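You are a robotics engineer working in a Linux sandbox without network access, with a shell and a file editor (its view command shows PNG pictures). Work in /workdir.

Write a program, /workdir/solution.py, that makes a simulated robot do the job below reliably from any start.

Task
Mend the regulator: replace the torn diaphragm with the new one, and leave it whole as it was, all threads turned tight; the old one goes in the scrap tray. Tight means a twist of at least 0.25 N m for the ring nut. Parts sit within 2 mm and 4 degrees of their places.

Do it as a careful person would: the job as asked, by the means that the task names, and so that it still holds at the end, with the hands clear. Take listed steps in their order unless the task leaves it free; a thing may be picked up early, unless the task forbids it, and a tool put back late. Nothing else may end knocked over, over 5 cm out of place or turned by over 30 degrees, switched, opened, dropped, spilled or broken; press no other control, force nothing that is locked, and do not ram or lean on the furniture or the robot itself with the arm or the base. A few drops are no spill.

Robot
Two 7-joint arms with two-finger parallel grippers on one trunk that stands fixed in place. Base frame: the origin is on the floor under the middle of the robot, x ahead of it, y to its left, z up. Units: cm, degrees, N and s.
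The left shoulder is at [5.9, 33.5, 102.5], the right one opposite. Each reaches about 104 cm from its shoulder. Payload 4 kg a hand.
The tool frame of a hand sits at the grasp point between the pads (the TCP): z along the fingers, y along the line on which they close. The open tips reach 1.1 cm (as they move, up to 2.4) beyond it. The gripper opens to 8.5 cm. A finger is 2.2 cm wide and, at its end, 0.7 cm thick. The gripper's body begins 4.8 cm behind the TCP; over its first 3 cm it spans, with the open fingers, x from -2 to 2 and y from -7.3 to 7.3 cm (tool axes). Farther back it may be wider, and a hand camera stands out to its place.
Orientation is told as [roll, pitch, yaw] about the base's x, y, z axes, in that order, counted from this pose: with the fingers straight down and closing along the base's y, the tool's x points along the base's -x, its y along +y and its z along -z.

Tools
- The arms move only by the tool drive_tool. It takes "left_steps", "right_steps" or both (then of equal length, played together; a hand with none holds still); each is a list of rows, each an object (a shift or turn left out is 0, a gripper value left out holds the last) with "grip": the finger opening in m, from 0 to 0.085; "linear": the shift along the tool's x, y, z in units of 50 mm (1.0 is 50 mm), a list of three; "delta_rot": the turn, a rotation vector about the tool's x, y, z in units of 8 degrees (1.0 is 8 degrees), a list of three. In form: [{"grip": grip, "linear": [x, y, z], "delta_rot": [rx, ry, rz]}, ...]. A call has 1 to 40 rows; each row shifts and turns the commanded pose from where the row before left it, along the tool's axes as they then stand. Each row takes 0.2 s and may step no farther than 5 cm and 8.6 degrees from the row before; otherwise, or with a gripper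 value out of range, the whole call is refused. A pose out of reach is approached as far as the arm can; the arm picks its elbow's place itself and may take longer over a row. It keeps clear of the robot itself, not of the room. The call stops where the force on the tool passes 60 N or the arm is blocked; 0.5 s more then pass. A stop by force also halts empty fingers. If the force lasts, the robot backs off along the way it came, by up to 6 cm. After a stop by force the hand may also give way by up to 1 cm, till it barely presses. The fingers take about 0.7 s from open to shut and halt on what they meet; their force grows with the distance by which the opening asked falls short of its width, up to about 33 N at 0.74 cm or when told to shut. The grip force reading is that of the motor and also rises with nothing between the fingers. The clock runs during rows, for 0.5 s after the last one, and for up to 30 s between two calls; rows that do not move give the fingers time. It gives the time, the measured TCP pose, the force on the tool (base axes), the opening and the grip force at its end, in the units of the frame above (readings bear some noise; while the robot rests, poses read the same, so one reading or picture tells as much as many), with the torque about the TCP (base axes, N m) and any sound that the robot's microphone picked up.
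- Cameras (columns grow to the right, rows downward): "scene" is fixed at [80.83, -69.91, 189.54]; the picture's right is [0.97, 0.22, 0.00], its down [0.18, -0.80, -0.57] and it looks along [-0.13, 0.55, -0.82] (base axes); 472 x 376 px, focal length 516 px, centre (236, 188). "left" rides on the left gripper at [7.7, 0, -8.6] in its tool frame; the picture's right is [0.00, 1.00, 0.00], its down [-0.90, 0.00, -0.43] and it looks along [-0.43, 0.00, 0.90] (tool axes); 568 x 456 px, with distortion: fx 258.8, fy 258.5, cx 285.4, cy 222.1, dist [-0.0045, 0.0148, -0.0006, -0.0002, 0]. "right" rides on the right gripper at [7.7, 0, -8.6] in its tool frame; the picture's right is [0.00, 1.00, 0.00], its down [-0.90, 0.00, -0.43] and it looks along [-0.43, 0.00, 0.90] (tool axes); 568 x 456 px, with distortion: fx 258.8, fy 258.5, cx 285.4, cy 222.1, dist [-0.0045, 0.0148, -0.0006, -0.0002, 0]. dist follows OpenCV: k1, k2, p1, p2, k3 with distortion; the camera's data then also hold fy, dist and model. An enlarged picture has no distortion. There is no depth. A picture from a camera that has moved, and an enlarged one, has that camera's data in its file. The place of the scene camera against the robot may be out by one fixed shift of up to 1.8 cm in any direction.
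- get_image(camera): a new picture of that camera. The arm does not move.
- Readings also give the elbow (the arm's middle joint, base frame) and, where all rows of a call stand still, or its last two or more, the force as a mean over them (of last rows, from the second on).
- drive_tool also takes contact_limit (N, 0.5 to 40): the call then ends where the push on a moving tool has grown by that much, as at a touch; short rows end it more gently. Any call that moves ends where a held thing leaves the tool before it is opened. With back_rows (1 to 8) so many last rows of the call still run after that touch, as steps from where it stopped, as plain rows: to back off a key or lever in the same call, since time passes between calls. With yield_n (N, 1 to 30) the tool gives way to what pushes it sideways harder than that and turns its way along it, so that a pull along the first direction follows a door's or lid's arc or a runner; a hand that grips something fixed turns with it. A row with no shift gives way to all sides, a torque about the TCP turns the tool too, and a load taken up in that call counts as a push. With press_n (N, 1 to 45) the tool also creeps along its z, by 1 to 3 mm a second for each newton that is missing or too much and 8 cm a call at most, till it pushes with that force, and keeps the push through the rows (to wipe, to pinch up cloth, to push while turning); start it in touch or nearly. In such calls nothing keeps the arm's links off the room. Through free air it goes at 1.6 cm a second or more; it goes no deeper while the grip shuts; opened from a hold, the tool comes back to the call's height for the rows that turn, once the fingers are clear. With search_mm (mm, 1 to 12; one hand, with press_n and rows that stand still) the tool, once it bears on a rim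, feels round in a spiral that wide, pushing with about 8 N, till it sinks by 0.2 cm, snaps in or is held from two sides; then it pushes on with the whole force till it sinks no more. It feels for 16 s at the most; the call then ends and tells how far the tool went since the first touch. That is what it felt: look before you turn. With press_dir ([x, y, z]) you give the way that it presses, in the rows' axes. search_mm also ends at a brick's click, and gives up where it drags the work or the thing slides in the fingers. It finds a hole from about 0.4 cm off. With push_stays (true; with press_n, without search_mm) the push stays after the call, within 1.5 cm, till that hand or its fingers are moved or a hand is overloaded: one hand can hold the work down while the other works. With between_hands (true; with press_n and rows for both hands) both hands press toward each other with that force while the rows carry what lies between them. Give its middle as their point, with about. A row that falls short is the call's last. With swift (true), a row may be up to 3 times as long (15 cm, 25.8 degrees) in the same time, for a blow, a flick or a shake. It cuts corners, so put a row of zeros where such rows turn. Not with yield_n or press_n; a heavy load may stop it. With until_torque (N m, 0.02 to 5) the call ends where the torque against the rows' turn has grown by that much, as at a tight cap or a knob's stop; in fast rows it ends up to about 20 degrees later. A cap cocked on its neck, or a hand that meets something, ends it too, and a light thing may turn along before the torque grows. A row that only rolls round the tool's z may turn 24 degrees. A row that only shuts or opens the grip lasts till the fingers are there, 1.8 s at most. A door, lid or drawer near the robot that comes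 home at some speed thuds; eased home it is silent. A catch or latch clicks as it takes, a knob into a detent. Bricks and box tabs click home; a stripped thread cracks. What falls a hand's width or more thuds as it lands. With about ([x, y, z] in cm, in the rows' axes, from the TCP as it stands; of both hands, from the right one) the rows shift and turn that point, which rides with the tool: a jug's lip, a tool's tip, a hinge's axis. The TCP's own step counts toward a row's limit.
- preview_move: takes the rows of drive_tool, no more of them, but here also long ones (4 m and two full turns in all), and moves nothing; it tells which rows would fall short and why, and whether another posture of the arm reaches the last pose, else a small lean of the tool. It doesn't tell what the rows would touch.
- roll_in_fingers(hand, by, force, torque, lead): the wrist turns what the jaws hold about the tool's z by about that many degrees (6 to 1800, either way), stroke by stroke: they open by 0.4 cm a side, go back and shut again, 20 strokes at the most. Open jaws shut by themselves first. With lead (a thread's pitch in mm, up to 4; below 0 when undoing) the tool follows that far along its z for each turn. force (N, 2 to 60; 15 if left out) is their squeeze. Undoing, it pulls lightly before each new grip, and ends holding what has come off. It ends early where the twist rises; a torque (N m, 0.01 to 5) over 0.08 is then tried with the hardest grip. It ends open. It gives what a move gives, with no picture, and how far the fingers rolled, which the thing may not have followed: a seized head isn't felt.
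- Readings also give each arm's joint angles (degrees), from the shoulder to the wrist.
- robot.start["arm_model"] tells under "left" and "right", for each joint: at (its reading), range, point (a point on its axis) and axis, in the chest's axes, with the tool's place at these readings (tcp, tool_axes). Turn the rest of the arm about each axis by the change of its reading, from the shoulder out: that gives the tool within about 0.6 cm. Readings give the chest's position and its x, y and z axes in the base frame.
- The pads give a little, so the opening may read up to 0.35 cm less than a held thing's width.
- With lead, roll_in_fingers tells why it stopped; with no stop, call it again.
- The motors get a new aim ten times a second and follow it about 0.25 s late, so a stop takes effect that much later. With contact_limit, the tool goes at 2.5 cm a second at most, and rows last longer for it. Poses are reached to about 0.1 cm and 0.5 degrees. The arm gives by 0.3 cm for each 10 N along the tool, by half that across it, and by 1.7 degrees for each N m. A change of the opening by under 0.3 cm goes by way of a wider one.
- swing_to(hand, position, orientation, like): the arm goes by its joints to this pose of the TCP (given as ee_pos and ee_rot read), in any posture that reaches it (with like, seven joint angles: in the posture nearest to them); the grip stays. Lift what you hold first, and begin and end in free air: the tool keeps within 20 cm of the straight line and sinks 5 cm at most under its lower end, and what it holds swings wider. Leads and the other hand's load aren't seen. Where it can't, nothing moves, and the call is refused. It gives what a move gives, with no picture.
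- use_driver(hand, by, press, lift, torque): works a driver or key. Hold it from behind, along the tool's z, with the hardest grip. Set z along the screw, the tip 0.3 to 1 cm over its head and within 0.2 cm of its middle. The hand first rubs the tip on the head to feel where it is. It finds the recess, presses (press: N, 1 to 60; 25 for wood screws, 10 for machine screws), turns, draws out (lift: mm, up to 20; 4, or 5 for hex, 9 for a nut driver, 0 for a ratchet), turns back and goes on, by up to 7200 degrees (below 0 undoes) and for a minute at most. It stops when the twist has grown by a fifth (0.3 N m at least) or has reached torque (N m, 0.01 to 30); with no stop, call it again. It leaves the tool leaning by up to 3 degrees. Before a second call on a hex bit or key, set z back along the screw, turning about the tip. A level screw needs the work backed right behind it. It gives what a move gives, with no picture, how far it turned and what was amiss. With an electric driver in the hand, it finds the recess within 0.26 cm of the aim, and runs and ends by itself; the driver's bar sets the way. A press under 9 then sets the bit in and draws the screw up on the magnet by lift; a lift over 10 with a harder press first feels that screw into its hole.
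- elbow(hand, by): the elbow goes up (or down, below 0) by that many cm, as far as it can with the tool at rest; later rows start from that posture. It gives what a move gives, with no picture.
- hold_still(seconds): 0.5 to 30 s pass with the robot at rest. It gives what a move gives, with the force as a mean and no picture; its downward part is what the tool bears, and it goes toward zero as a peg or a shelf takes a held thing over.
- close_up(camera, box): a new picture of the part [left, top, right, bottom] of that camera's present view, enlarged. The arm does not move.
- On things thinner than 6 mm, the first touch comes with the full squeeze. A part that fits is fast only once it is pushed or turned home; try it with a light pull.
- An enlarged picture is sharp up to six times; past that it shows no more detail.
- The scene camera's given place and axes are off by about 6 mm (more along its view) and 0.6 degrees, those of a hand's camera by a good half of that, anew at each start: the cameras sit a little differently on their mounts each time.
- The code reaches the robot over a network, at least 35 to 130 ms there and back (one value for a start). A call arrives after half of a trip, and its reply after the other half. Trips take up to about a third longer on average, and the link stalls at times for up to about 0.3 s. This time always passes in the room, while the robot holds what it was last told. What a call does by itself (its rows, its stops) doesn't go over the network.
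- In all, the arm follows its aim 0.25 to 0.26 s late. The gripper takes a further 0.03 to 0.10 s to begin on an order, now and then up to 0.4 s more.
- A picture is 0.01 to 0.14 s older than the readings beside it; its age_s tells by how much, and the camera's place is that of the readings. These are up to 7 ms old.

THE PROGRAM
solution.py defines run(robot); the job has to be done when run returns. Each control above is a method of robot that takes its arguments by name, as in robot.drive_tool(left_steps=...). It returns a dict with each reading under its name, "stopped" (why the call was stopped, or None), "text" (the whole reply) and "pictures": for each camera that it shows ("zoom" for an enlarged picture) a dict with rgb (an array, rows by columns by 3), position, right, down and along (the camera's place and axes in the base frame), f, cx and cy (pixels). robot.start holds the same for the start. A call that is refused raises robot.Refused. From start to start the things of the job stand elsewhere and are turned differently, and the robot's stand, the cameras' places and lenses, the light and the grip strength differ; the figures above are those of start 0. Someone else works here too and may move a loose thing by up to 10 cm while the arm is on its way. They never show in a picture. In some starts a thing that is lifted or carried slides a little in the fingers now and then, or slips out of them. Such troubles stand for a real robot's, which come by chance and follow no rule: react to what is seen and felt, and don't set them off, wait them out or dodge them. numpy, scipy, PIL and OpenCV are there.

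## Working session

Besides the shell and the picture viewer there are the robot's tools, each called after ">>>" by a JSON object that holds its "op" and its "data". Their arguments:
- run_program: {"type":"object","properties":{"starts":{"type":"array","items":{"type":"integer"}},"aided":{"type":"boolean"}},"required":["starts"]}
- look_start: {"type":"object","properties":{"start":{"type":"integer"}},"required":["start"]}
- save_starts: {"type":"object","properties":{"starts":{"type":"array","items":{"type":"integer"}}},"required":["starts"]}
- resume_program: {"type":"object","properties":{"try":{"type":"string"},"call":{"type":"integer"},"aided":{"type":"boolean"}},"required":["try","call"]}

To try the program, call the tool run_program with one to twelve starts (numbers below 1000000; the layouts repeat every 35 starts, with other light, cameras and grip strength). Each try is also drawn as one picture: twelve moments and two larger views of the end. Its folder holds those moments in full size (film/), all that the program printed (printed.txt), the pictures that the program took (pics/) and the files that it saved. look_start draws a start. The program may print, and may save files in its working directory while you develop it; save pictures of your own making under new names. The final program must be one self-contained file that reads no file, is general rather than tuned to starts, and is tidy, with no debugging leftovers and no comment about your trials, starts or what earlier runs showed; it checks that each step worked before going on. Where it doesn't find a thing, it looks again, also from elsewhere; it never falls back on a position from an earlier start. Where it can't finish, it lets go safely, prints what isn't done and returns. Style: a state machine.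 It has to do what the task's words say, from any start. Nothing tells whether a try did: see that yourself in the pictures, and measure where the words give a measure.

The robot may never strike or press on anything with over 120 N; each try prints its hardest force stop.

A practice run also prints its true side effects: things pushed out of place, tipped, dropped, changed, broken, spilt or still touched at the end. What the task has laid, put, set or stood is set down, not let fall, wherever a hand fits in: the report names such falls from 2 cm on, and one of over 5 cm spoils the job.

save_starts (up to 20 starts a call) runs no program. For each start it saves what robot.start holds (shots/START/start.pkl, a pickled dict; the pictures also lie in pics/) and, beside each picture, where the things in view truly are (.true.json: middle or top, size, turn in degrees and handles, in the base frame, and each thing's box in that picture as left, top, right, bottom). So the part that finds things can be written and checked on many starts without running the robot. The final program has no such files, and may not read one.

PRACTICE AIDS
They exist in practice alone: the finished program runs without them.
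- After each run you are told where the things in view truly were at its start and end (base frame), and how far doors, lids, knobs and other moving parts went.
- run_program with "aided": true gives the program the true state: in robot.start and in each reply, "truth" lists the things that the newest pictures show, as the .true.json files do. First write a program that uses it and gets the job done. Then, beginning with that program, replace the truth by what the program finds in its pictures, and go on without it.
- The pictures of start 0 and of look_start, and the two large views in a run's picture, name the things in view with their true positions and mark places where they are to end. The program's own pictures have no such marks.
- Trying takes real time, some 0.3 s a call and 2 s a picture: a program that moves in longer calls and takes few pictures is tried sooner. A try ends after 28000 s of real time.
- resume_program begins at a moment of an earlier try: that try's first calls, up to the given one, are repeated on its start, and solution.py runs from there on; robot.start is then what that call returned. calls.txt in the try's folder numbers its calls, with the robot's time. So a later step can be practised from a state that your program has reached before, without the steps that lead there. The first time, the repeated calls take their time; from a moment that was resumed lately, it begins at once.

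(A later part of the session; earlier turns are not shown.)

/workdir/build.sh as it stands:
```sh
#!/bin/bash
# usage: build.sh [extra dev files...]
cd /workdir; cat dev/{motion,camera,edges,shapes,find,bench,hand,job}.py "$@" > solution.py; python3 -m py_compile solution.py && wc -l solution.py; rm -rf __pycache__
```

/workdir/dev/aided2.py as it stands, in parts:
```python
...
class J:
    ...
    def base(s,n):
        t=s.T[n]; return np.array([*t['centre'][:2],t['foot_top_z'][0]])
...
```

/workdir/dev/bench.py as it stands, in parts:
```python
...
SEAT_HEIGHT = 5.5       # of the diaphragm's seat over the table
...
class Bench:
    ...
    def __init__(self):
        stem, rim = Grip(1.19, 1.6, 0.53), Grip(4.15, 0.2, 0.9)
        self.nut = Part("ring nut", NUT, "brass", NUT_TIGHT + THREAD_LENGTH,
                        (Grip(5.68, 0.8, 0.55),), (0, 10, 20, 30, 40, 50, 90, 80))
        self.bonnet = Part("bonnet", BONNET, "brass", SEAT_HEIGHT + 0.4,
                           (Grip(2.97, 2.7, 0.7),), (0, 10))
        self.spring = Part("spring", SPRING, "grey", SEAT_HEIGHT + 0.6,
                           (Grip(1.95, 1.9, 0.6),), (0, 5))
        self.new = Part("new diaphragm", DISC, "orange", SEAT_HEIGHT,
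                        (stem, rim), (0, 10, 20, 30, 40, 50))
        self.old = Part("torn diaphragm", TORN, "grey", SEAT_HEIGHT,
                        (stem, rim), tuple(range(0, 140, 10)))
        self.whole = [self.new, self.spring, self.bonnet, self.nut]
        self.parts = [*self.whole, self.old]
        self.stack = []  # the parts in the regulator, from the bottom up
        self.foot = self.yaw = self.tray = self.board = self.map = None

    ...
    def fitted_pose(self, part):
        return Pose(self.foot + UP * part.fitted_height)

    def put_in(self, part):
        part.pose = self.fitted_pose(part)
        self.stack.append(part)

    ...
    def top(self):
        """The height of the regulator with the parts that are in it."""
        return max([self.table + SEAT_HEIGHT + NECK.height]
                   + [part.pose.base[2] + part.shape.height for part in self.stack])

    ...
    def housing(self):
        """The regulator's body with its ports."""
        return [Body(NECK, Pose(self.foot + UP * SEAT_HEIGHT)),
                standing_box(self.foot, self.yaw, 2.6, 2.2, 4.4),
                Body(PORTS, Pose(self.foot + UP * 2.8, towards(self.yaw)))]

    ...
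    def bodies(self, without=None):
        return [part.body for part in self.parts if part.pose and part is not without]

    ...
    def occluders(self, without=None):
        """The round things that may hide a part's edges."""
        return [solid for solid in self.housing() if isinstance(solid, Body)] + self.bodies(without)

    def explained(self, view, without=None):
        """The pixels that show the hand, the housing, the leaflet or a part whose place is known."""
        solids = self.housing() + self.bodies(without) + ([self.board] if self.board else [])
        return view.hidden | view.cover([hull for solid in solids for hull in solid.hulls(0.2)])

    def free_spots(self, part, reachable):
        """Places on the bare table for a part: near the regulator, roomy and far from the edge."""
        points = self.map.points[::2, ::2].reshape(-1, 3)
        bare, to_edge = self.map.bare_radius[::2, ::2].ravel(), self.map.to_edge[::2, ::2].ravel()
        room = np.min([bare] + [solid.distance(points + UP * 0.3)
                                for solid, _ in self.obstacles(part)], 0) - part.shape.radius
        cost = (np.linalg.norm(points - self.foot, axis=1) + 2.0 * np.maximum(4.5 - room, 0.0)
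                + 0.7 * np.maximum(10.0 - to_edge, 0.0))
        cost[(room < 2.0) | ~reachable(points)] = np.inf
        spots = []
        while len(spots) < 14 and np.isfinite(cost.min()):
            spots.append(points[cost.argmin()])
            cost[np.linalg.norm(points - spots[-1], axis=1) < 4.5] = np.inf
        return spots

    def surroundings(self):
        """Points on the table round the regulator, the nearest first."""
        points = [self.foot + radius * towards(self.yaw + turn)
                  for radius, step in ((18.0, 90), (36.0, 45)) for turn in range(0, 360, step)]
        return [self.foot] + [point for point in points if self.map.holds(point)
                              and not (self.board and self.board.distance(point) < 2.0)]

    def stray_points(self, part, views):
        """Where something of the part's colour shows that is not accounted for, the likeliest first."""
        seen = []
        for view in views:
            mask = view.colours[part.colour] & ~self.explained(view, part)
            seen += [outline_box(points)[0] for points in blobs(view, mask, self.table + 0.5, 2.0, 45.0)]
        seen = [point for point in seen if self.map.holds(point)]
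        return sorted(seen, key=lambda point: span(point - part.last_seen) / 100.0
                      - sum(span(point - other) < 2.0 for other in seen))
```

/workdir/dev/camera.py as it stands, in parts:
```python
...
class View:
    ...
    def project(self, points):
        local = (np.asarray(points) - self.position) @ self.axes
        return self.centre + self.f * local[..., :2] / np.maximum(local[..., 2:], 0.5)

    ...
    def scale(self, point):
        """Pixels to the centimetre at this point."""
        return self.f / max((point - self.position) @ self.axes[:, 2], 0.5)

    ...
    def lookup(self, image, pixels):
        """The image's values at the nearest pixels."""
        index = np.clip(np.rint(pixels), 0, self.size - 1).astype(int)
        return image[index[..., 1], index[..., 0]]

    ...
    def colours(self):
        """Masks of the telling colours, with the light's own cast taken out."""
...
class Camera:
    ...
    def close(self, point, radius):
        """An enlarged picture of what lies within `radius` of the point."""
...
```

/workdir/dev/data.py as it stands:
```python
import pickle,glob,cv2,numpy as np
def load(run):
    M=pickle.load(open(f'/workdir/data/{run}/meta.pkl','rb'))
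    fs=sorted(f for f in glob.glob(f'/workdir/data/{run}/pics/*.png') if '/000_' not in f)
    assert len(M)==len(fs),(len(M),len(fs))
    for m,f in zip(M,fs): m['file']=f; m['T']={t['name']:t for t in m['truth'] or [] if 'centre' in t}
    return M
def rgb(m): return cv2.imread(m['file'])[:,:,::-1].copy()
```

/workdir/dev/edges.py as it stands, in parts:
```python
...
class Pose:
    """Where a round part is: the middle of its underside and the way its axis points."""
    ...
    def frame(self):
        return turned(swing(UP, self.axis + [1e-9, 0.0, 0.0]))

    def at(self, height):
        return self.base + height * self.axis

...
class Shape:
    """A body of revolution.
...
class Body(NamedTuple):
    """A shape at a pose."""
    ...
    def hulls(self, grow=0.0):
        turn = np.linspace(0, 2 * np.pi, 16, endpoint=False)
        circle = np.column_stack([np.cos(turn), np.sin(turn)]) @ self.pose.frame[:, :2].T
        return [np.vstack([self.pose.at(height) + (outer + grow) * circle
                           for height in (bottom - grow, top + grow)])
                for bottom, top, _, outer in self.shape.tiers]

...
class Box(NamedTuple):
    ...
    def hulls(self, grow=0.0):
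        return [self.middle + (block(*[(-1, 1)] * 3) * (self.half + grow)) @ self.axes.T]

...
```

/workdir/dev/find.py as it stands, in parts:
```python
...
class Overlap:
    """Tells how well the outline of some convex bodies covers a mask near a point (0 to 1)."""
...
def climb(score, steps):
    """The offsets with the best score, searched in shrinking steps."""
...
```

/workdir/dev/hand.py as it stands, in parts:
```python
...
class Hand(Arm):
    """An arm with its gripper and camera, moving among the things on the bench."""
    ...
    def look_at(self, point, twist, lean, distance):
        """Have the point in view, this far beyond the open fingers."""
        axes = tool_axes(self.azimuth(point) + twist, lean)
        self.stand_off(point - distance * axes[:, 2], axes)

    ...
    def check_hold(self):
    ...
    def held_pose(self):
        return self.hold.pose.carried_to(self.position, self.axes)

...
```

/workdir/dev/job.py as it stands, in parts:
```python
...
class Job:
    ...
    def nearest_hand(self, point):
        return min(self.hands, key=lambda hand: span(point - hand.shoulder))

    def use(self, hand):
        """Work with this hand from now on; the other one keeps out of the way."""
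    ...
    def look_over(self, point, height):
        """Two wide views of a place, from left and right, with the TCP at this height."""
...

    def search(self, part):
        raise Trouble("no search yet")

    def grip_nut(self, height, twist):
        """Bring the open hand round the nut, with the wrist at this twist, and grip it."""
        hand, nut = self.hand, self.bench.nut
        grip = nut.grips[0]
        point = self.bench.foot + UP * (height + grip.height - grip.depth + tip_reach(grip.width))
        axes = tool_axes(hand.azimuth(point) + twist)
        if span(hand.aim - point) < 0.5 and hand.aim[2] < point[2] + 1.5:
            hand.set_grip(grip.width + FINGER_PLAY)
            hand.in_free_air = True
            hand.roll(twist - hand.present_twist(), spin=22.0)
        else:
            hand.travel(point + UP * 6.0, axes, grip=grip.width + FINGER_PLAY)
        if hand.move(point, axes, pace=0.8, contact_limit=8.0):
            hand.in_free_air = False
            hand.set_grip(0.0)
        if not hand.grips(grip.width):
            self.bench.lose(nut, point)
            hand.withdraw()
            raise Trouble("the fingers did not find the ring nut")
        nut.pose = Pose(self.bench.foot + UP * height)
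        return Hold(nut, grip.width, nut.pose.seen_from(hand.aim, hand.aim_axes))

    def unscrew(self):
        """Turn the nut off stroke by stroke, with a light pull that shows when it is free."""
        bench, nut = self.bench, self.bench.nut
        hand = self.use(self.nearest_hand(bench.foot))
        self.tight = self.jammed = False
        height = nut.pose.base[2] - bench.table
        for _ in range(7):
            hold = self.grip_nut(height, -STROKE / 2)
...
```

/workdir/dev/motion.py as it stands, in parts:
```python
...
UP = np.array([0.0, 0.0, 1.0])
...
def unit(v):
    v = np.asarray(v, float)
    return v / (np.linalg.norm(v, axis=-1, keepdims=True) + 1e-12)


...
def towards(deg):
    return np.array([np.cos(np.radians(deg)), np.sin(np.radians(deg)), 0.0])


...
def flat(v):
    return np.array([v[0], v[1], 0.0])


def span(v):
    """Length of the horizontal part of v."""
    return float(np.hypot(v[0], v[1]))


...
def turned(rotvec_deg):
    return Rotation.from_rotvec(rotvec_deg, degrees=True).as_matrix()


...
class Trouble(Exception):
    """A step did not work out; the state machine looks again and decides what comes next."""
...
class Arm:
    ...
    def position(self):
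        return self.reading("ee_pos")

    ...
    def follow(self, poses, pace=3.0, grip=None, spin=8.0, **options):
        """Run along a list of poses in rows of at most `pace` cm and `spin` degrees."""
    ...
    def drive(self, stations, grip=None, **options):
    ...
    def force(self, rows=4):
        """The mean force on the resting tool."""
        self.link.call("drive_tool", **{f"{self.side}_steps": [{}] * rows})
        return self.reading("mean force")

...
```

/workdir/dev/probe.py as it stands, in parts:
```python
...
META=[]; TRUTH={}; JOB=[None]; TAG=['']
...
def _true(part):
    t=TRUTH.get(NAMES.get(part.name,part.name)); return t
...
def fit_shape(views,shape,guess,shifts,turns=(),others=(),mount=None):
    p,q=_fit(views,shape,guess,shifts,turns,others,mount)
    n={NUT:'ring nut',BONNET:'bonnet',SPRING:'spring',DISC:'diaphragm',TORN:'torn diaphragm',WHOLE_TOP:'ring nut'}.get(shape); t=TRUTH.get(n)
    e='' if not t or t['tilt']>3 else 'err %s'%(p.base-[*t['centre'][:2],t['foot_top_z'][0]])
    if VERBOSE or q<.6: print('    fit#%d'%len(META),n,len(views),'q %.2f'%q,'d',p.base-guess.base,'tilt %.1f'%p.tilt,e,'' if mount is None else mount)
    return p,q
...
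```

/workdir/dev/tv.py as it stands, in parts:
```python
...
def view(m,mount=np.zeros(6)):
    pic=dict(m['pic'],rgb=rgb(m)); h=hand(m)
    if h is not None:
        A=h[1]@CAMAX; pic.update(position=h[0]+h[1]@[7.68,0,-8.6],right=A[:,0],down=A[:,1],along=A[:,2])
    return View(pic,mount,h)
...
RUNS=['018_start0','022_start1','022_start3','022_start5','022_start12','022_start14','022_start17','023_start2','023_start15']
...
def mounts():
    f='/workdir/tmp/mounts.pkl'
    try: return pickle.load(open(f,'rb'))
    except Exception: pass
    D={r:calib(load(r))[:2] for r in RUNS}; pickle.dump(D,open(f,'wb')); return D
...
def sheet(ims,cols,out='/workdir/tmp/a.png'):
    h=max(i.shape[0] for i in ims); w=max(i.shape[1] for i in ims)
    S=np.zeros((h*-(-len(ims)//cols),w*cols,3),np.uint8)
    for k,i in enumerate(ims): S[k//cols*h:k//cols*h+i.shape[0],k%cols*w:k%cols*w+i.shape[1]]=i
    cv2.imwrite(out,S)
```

View /workdir/tmp/a.png

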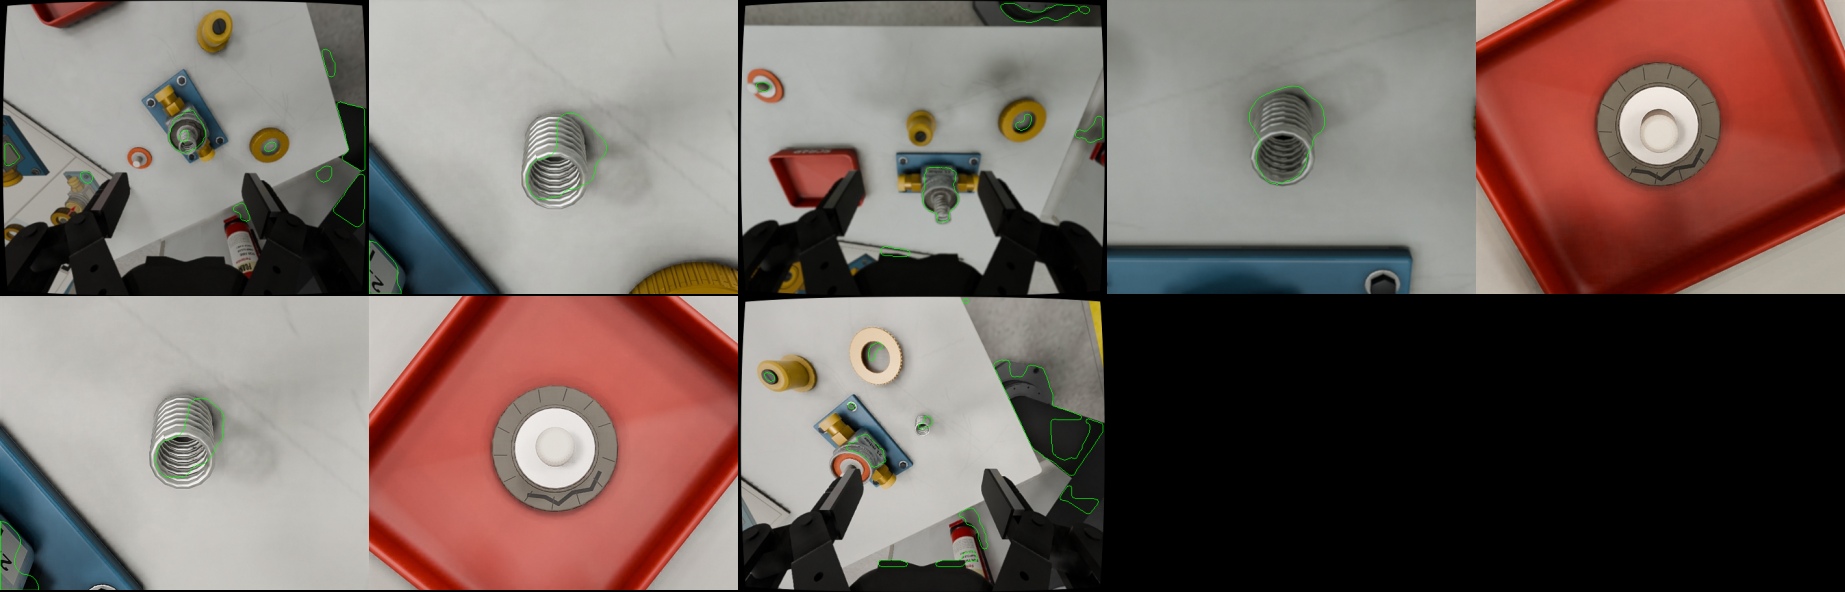

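```bash
cd /workdir && cat > tmp/t9.py <<'E'
MORE=['find','bench']; exec(open('/workdir/dev/tv.py').read())
D=mounts(); ims=[]
def grey_mask(v,scale,n):
    disk=lambda cm:cv2.getStructuringElement(cv2.MORPH_ELLIPSE,(int(cm*scale)|1,)*2)
    light=np.log(cv2.GaussianBlur(v.rgb.astype(np.float32).mean(2),(0,0),.02*scale+.3)+20)
    m=np.hypot(*np.gradient(light))*scale>.8
    if n!='spring':
        m|=light<cv2.morphologyEx(light,cv2.MORPH_CLOSE,np.ones((int(5.5*scale)|1,)*2))-.3
    m=(m&~v.colours['red']&~v.colours['blue']&~v.hidden).astype(np.uint8)
    m=cv2.morphologyEx(m,cv2.MORPH_CLOSE,disk(.35))
    cs,_=cv2.findContours(m,cv2.RETR_CCOMP,cv2.CHAIN_APPROX_NONE)
    for c in cs:
        if cv2.contourArea(c)<16*scale**2: cv2.drawContours(m,[c],-1,1,-1)
    return cv2.morphologyEx(m,cv2.MORPH_OPEN,disk(1.0))
for r in RUNS:
    M=load(r)
    for m in [m for m in M if m['tag'] in('look spring','look bonnet','after torn diaphragm','orbit spring','lookz spring') and m['T'].get('torn diaphragm' if 'torn' in m['tag'] else 'spring',{'centre':[0,0,99]})['centre'][2]<78][:6:2]:
        n='torn diaphragm' if 'torn' in m['tag'] else 'spring'
        v=view(m,D[r][0]); c=np.array(m['T'][n]['centre']); sc=v.scale(c)
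        b=grey_mask(v,sc,n); im=v.rgb[:,:,::-1].copy(); cs,_=cv2.findContours(b,cv2.RETR_LIST,cv2.CHAIN_APPROX_NONE); cv2.drawContours(im,cs,-1,(0,255,0),2)
        ims.append(cv2.resize(im,None,fx=.6,fy=.6,interpolation=cv2.INTER_AREA))
sheet(ims[:24],6)
E
export OMP_NUM_THREADS=1; python3 tmp/t9.py
```

```text
(no output)
```

View /workdir/tmp/a.png

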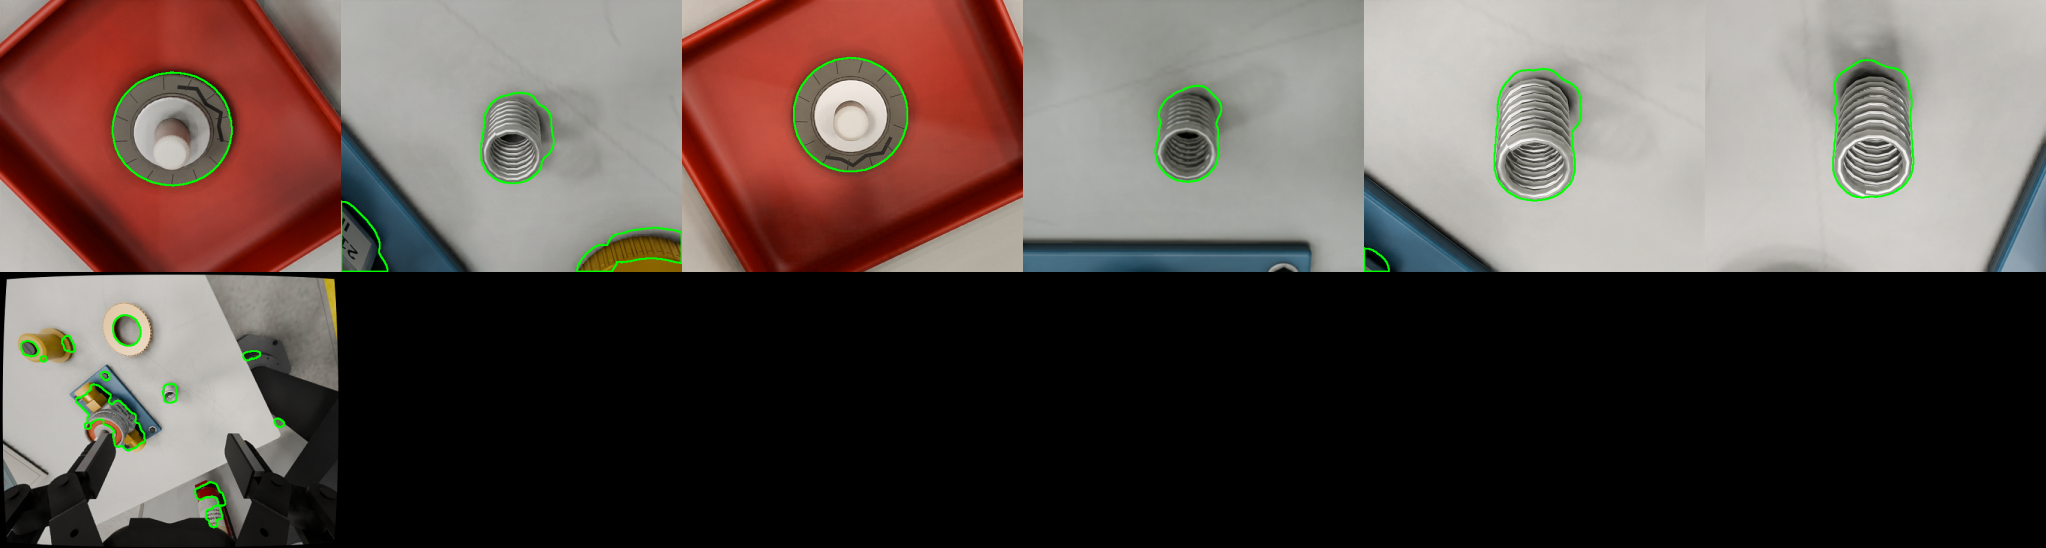

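```bash
cd /workdir && cat > dev/stray.py <<'E'


# ---------------------------------------------------------------- parts that have gone astray

def part_mask(view, colour, scale, unknown):
    """The pixels that may show a part. Coils show by their texture, dull rubber by its shade too."""
    def disc(size):
        return cv2.getStructuringElement(cv2.MORPH_ELLIPSE, (int(size * scale) | 1,) * 2)
    if colour in view.colours:
        mask, thinnest = view.colours[colour], 0.25
    else:
        light = np.log(cv2.GaussianBlur(view.rgb.mean(2), (0, 0), 0.02 * scale + 0.3) + 20.0)
        mask, thinnest = np.hypot(*np.gradient(light)) * scale > 0.8, 1.0
        if colour == "dull":
            mask |= light < cv2.morphologyEx(light, cv2.MORPH_CLOSE, np.ones(disc(5.5).shape)) - 0.3
        mask &= ~(view.colours["red"] | view.colours["blue"])
    mask = cv2.morphologyEx((mask & ~unknown).astype(np.uint8), cv2.MORPH_CLOSE, disc(0.35))
    for contour in cv2.findContours(mask, cv2.RETR_CCOMP, cv2.CHAIN_APPROX_NONE)[0]:
        if cv2.contourArea(contour) < 16.0 * scale ** 2:
            cv2.drawContours(mask, [contour], -1, 1, -1)
    return cv2.morphologyEx(mask, cv2.MORPH_OPEN, disc(thinnest)) > 0


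def patch_near(view, mask, point):
    """The convex outline, filled, of the patch of the mask that is large and near the point."""
    scale = view.scale(point)
    joined = cv2.dilate(mask.astype(np.uint8), np.ones((int(0.5 * scale) | 1,) * 2))
    count, labels, stats, centres = cv2.connectedComponentsWithStats(joined)
    if count < 2:
        return None
    off = np.linalg.norm(centres[1:] - view.project(point), axis=1) / scale
    label = 1 + np.argmax(stats[1:, cv2.CC_STAT_AREA] / (4.0 + off ** 2))
    outline = cv2.convexHull(np.argwhere(mask & (labels == label))[:, ::-1].astype(np.int32))
    return cv2.fillConvexPoly(np.zeros(mask.shape, np.uint8), outline, 1) > 0


def poses_by_outline(part, views, unknowns, point):
    """Poses at which a part's outline covers what shows near the point, each with its overlap."""
    overlaps, across, pulls = [], np.zeros((3, 3)), np.zeros(3)
    for view, unknown in zip(views, unknowns):
        patch = patch_near(view, part_mask(view, part.colour, view.scale(point), unknown), point)
        if patch is not None:
            overlaps.append(Overlap(view, patch, unknown, point, 12.0))
            ray = view.ray(np.argwhere(patch).mean(0)[::-1])
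            across += np.eye(3) - np.outer(ray, ray)
            pulls += view.position - ray * (ray @ view.position)
    if len(overlaps) < 2:
        return []
    middle = np.linalg.solve(across + 1e-3 * np.eye(3), pulls + 1e-3 * point)
    shape = Shape(part.shape.tiers[:1], ()) if part.colour == "orange" else part.shape

    def pose(axis, x):
        axis = Pose(middle, axis).frame @ turned([x[3], x[4], 0.0]) @ UP
        return Pose(middle + x[:3] - axis * shape.height / 2, axis)

    def cover(axis, x):
        corners = np.vstack(Body(shape, pose(axis, x)).hulls(0.06))
        return np.mean([overlap([corners]) for overlap in overlaps])
    axes = [UP, -UP] + [turned(tilt * towards(turn)) @ UP
                        for tilt in (40, 90, 135) for turn in range(0, 360, 45)]
    found = []
    for axis in sorted(axes, key=lambda axis: -cover(axis, np.zeros(5)))[:4]:
        x, fit = climb(lambda x: cover(axis, x), [0.4, 0.4, 0.6, 12.0, 12.0])
        found.append((pose(axis, x), fit))
    return sorted(found, key=lambda item: -item[1])


def upended(pose, height):
    return Pose(pose.at(height), -pose.axis)


def seat_is_empty(bench, views):
    """Whether the brass ring at the bottom of the regulator's neck shows."""
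    ring = bench.foot + [0.39 * towards(turn) + UP * (SEAT_HEIGHT + 0.1) for turn in range(0, 360, 15)]
    return any(np.mean(view.lookup(view.colours["brass"], view.project(ring))) > 0.4 for view in views)


def locate(bench, part, views, point):
    """The pose of a part that lies any way up near the point, or None if it is not there."""
    unknowns = [bench.explained(view, part, point) for view in views]
    outlines = [item for item in poses_by_outline(part, views, unknowns, point) if item[1] > 0.55]
    seeds = []
    if part is not bench.spring:
        thickness = part.shape.tiers[0][1] if part is bench.new else part.shape.height
        seeds = [(pose, 0.25 * np.eye(3)) for found, _ in outlines[:2]
                 for pose in (found, upended(found, thickness))]
    if span(point - bench.foot) < 1.0 and not (part.fitted_height == SEAT_HEIGHT and seat_is_empty(bench, views)):
        home = bench.fitted_pose(part)
        seeds.append((home, 0.1 * np.eye(3)))
        if part is not bench.spring:
            seeds.append((Pose(home.at(1.5)), np.diag([0.4, 0.4, 1.5])))
    fits = [fit_shape(views, part.shape, seed, shifts, 7.0 * seed.frame.T[:2], bench.occluders(part))
            for seed, shifts in seeds]
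    pose, agreement = max(fits, key=lambda item: item[1], default=(None, 0.0))
    if agreement > 0.5:
        return pose
    if outlines and outlines[0][1] > 0.7:
        pose = outlines[0][0]
        return upended(pose, part.shape.height) if part is bench.spring and pose.tilt > 90 else pose
    return None
E
python3 - <<'E'
p='/workdir/dev/bench.py'; s=open(p).read()
s=s.replace('SPRING, "grey"','SPRING, "coiled"').replace('TORN, "grey"','TORN, "dull"')
i=s.index('    def explained'); j=s.index('    def free_spots')
s=s[:i]+'''    def explained(self, view, without=None, point=None):
        """The pixels that show the hand, the housing, the leaflet or a part whose place is known.

        Given a point, the grey housing is left out where it lies behind a coloured part there.
        """
        solids = self.housing() + self.bodies(without) + ([self.board] if self.board else [])
        if point is not None and without.colour in view.colours and point[2] > self.table + SEAT_HEIGHT:
            solids = solids[2:]
        return view.hidden | view.cover([hull for solid in solids for hull in solid.hulls(0.15)])

'''+s[j:]
s=s.replace('''            mask = view.colours[part.colour] & ~self.explained(view, part)
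''','''            scale = view.f / (view.position[2] - self.table)
            mask = part_mask(view, part.colour, scale, self.explained(view, part))
''')
open(p,'w').write(s)
p='/workdir/dev/job.py'; s=open(p).read()
s=s.replace('''    def search(self, part):
        raise Trouble("no search yet")
''','''    def search(self, part):
        """Find a part that has slipped or was moved: near its last place first, then all round."""
        bench = self.bench
        if span(part.last_seen - bench.foot) < 5.0 and self.inspect(part, flat(bench.foot) + UP * bench.top()):
            return
        tried = []
        for place in [part.last_seen] + bench.surroundings():
            for point in bench.stray_points(part, self.look_over(place, bench.table + 16.0))[:4]:
                if all(span(point - other) > 3.0 for other in tried):
                    tried.append(point)
                    if self.inspect(part, point):
                        return
        raise Trouble(f"the {part.name} is nowhere to be seen")

    def inspect(self, part, point):
        """Look at a place from three sides; tells whether the part is there, and notes its pose."""
        bench, views = self.bench, []
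        hand = self.use(self.hand if span(point - self.hand.shoulder) < 72.0 else self.nearest_hand(point))
        far = span(point - hand.shoulder) > 68.0
        for twist, lean in ((-45, 40), (0, 25), (45, 40)) if far else ((-120, -5), (0, 20), (120, -5)):
            hand.look_at(point, twist, lean, 9.0)
            views.append(hand.camera.close(point, 6.5))
        pose = locate(bench, part, views, point)
        if pose is None:
            return False
        part.pose, home = pose, bench.fitted_pose(part)
        if np.linalg.norm(pose.base - home.base) < 0.3 and pose.tilt < 4.0:
            bench.put_in(part)
        elif pose.tilt < 8.0 and abs(pose.base[2] - bench.table) < 0.3:
            part.pose = Pose(flat(part.middle) + UP * bench.table)
        return True
''')
open(p,'w').write(s)
E
sed -i 's/find,bench,hand/find,bench,stray,hand/' build.sh
cat >> dev/probe.py <<'E'
_locate=locate
def locate(bench,part,views,point):
    t0=time.process_time(); p=_locate(bench,part,views,point); t=_true(part)
    META[-1]['locate']=(part.name,point); pickle.dump(META,open('meta.pkl','wb'))
    print('  LOCATE#%d'%len(META),part.name,'at',point,'->',None if p is None else (p.at(part.shape.height/2),'tilt %.0f'%p.tilt),'true',t and (t['centre'],t['tilt']),'%.1fs'%(time.process_time()-t0))
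    return p
E
cat > dev/droptest.py <<'E'


# ---- development only: lets parts go in mid-carry, to practise the recovery
RNG=np.random.default_rng(); DROPS=Counter(); PLAN=dict(PLAN) if 'PLAN' in globals() else {}
_go=Hand.go
def go(self,poses,pace=3.0,grip=None,**o):
    h=self.hold
    if h and len(poses)>3 and abs(h.slant)<45 and self.held_pose().tilt<5 and DROPS[h.part.name]<PLAN.get(h.part.name,0) and self.aim[2]>80:
        DROPS[h.part.name]+=1
        near=[i for i,(p,a) in enumerate(poses) if 1.2<span(p-self.bench.foot)<5.5] or [len(poses)//2]
        k=int(RNG.choice(near))
        self.follow(poses[:k+1],pace); self.drive([(self.aim+unit(poses[-1][0]-self.aim)*.5*i,self.aim_axes) for i in (1,2)],h.width+1.5)
        print('  TESTDROP',h.part.name,self.aim-self.bench.foot); self.force(5); self.check_hold()
    return _go(self,poses,pace,grip,**o)
Hand.go=go
TRIES_PER_STEP=20
VERBOSE=False
E
echo "PLAN={'ring nut':2,'bonnet':2,'spring':2,'torn diaphragm':1,'new diaphragm':2}" > tmp/plan.py; ./build.sh dev/probe.py
```

```text
1887 solution.py
```

>>> {"op": "run_program", "data": {"starts": [1], "aided": true}}

```text
start 1: the program ran to its end; ended at 417 s after 221 calls; force stops 0; side effects: none; picture: runs/025_start1/film.png
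truly, at the start (base frame, cm): diaphragm middle [61.1, 32.2, 75.1], turned -88.0 degrees; bonnet middle [47.0, 44.0, 82.3], turned 0.0 degrees; ring nut middle [47.0, 44.0, 80.2], turned 0.0 degrees; scrap tray top [70.6, 49.5, 74.4], turned 21.0 degrees; regulator leaflet middle [62.0, 72.3, 87.3], turned 14.0 degrees; scrap tray middle [70.6, 49.5, 75.2], turned 21.0 degrees
truly, at the end (base frame, cm): bonnet middle [47.0, 44.0, 82.3], turned 2.0 degrees; ring nut middle [47.0, 44.0, 80.2], turned 96.0 degrees; torn diaphragm middle [70.4, 49.3, 75.5], turned 0.0 degrees; scrap tray top [70.7, 49.5, 74.4], turned 21.0 degrees
truly, parts that move: brown kit box inner wall turns from 90 (shut) to 0 (open) degrees: 0 at the start, 0 to 0 on the way, 0 at the end; brown kit box wall top turns from 90 (shut) to 0 (open) degrees: -0 at the start, -0 to -0 on the way, -0 at the end; brown kit box front wall turns from 90 (shut) to 0 (open) degrees: -0 at the start, -0 to -0 on the way, -0 at the end
-0 lean 0 twist -28
    lower 0.03
    fit#16 spring 1 q 0.61 d [-0.15 -0.12  0.  ] tilt 0.0 err [-0.12 -0.07  0.  ] 
187 SCRAP 
    drop left [70.58 49.24 74.4 ] slant -0 lean 0 twist 1
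    drop left [70.48 49.46 74.4 ] slant -0 lean 0 twist 1
    lower 0.07
    fit#18 torn diaphragm 1 q 0.98 d [ 0.01 -0.01  0.  ] tilt 0.0 err [0.03 0.07 0.  ] 
208 FIT new diaphragm
    fit#19 diaphragm 1 q 0.90 d [ 0.39 -0.34  0.  ] tilt 0.0 err [0.04 0.02 0.  ] 
    drop left [47.02 44.   79.5 ] slant -0 lean 0 twist -15
    fit#20 diaphragm 1 q 0.60 d [-0.02  0.02 -0.09] tilt 0.2 err [ 0.02 -0.01 -0.  ] 
    lower 0.70
    fit#21 diaphragm 1 q 0.80 d [ 0.05 -0.    0.06] tilt 0.3 err [ 0.09 -0.02  0.07] 
    lower 0.11
    fit#22 diaphragm 1 q 0.80 d [0.02 0.01 0.02] tilt 0.6 err [0.04 0.02 0.03] 
233 FIT spring
    fit#23 spring 1 q 0.61 d [ 0.06 -0.1   0.  ] tilt 0.0 err [-0.06 -0.16  0.  ] 
    drop left [47.02 44.   80.1 ] slant -0 lean 0 twist -60
    lower -0.04
    fit#24 spring 1 q 0.70 d [0.   0.11 0.  ] tilt 0.0 err [0.12 0.01 0.  ] 
258 FIT bonnet
    fit#25 bonnet 1 q 0.81 d [-0.01 -0.04  0.  ] tilt 0.0 err [ 0.02 -0.    0.  ] 
    drop left [47.02 44.   79.9 ] slant 0 lean 0 twist -75
    fit#26 bonnet 1 q 0.61 d [-0.09  0.01 -0.23] tilt 0.1 err [-0.    0.07 -0.16] 
    lower -0.17
    fit#27 bonnet 1 q 0.82 d [-0.06 -0.05  0.06] tilt 0.7 err [-0.04 -0.05  0.07] 
280 FIT ring nut
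    fit#28 ring nut 1 q 0.79 d [ 0.03 -0.02  0.  ] tilt 0.0 err [0.04 0.   0.  ] 
FIT: the ring nut is not in the fingers
293 SEARCH ring nut
    fit#33 ring nut 3 q 0.83 d [ 0.08 -0.01 -0.1 ] tilt 0.8 err [ 0.04 -0.   -0.05] 
    fit#33 ring nut 3 q 0.67 d [ 0.08  0.01 -0.02] tilt 179.1 err [0.04 0.02 1.6 ] 
    fit#33 ring nut 3 q 0.67 d [ 0.08  0.01 -0.02] tilt 179.1 err [0.04 0.02 1.6 ] 
    fit#33 ring nut 3 q 0.82 d [ 0.08 -0.01 -0.1 ] tilt 0.7 err [ 0.04 -0.   -0.05] 
  LOCATE#33 ring nut at [52.48 30.97 74.5 ] -> (array([52.43, 30.9 , 74.74]), 'tilt 1') true ([52.4, 30.9, 74.8], 0) 2.6s
311 FIT ring nut
    fit#34 ring nut 1 q 0.80 d [ 0.04 -0.    0.  ] tilt 0.0 err [0.08 0.   0.  ] 
    drop left [47.02 44.   80.  ] slant -0 lean 0 twist -15
    fit#35 ring nut 1 q 0.85 d [-0.06  0.04 -0.12] tilt 0.2 err [-0.01 -0.02 -0.14] 
    lower -0.10
    fit#36 ring nut 1 q 0.79 d [ 0.   -0.01  0.04] tilt 0.6 err [ 0.02 -0.01  0.04] 
337 TIGHTEN 
    fit#37 ring nut 1 q 0.84 d [-0.01 -0.02  0.01] tilt 0.0 err [ 0.01 -0.02  0.01] 
412 CHECK 
412 DONE 
The regulator is mended.
cpu 18
```

```bash
cd /workdir && head -40 runs/025_start1/printed.txt
```

```text
0 SURVEY 
    fit#6 ring nut 2 q 0.50 d [ 0.14  0.12 -0.87] tilt 0.0 err [-0.04  0.25 -0.28] 
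    fit#13 ring nut 7 q 0.81 d [ 0.06 -0.25  0.29] tilt 0.0 err [0.02 0.   0.  ] [ 0.11 -0.03 -0.36  0.04  0.23 -0.06]
40 UNSCREW 
127 LAY_ASIDE ring nut
    drop left [47.02 33.   74.  ] slant 0 lean 0 twist -130
    lower 0.02
    fit#14 ring nut 1 q 0.93 d [-0.01 -0.02  0.  ] tilt 0.0 err [0.01 0.02 0.  ] 
146 LAY_ASIDE bonnet
    drop left [48.02 53.   74.  ] slant -0 lean 0 twist -10
    lower 0.01
    fit#15 bonnet 1 q 0.79 d [0.02 0.01 0.  ] tilt 0.0 err [0.03 0.03 0.  ] 
168 LAY_ASIDE spring
    drop left [42.02 52.   74.  ] slant -0 lean 0 twist -28
    lower 0.03
    fit#16 spring 1 q 0.61 d [-0.15 -0.12  0.  ] tilt 0.0 err [-0.12 -0.07  0.  ] 
187 SCRAP 
    drop left [70.58 49.24 74.4 ] slant -0 lean 0 twist 1
    drop left [70.48 49.46 74.4 ] slant -0 lean 0 twist 1
    lower 0.07
    fit#18 torn diaphragm 1 q 0.98 d [ 0.01 -0.01  0.  ] tilt 0.0 err [0.03 0.07 0.  ] 
208 FIT new diaphragm
    fit#19 diaphragm 1 q 0.90 d [ 0.39 -0.34  0.  ] tilt 0.0 err [0.04 0.02 0.  ] 
    drop left [47.02 44.   79.5 ] slant -0 lean 0 twist -15
    fit#20 diaphragm 1 q 0.60 d [-0.02  0.02 -0.09] tilt 0.2 err [ 0.02 -0.01 -0.  ] 
    lower 0.70
    fit#21 diaphragm 1 q 0.80 d [ 0.05 -0.    0.06] tilt 0.3 err [ 0.09 -0.02  0.07] 
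    lower 0.11
    fit#22 diaphragm 1 q 0.80 d [0.02 0.01 0.02] tilt 0.6 err [0.04 0.02 0.03] 
233 FIT spring
    fit#23 spring 1 q 0.61 d [ 0.06 -0.1   0.  ] tilt 0.0 err [-0.06 -0.16  0.  ] 
    drop left [47.02 44.   80.1 ] slant -0 lean 0 twist -60
    lower -0.04
    fit#24 spring 1 q 0.70 d [0.   0.11 0.  ] tilt 0.0 err [0.12 0.01 0.  ] 
258 FIT bonnet
    fit#25 bonnet 1 q 0.81 d [-0.01 -0.04  0.  ] tilt 0.0 err [ 0.02 -0.    0.  ] 
    drop left [47.02 44.   79.9 ] slant 0 lean 0 twist -75
    fit#26 bonnet 1 q 0.61 d [-0.09  0.01 -0.23] tilt 0.1 err [-0.    0.07 -0.16] 
    lower -0.17
    fit#27 bonnet 1 q 0.82 d [-0.06 -0.05  0.06] tilt 0.7 err [-0.04 -0.05  0.07] 
```

View /workdir/runs/025_start1/film.png

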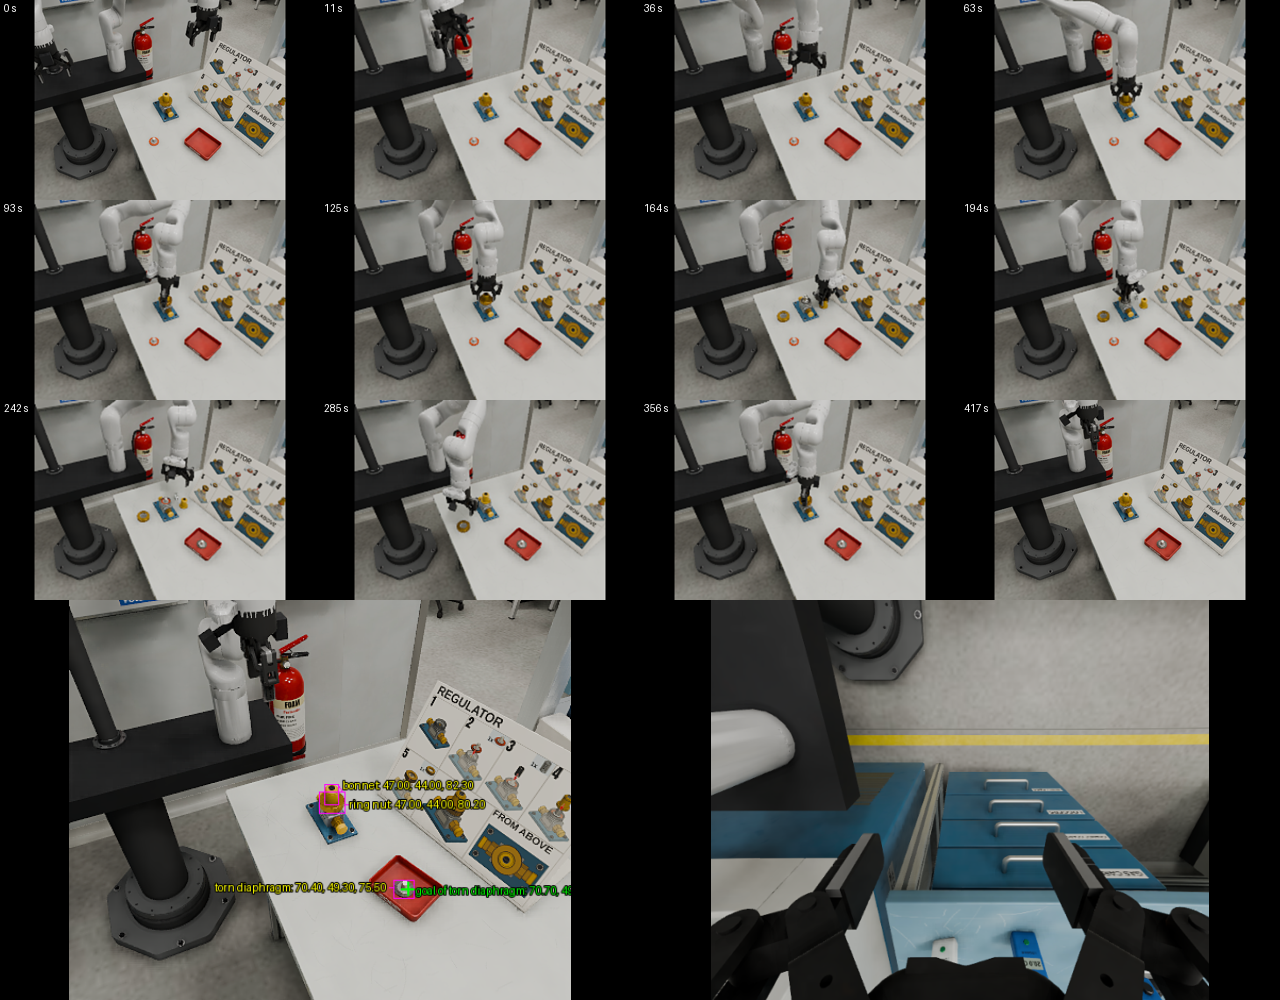

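```bash
cd /workdir && cat > keep.sh <<'E'
#!/bin/bash
# keep.sh 025 : copy runs to data (pics + meta only)
cd /workdir; for d in runs/$1_*; do n=$(basename $d); mkdir -p data/$n; cp -r $d/pics $d/meta.pkl $d/printed.txt data/$n/ 2>/dev/null; done; du -sh data | cut -f1; df -h /workdir | tail -1
E
chmod +x keep.sh; ./keep.sh 025; ./build.sh tmp/plan.py dev/probe.py dev/droptest.py; cp solution.py tmp/v1_with_probe.py
```

```text
167M
/dev/vda        252G  2.0G   80G   3% /
1905 solution.py
```

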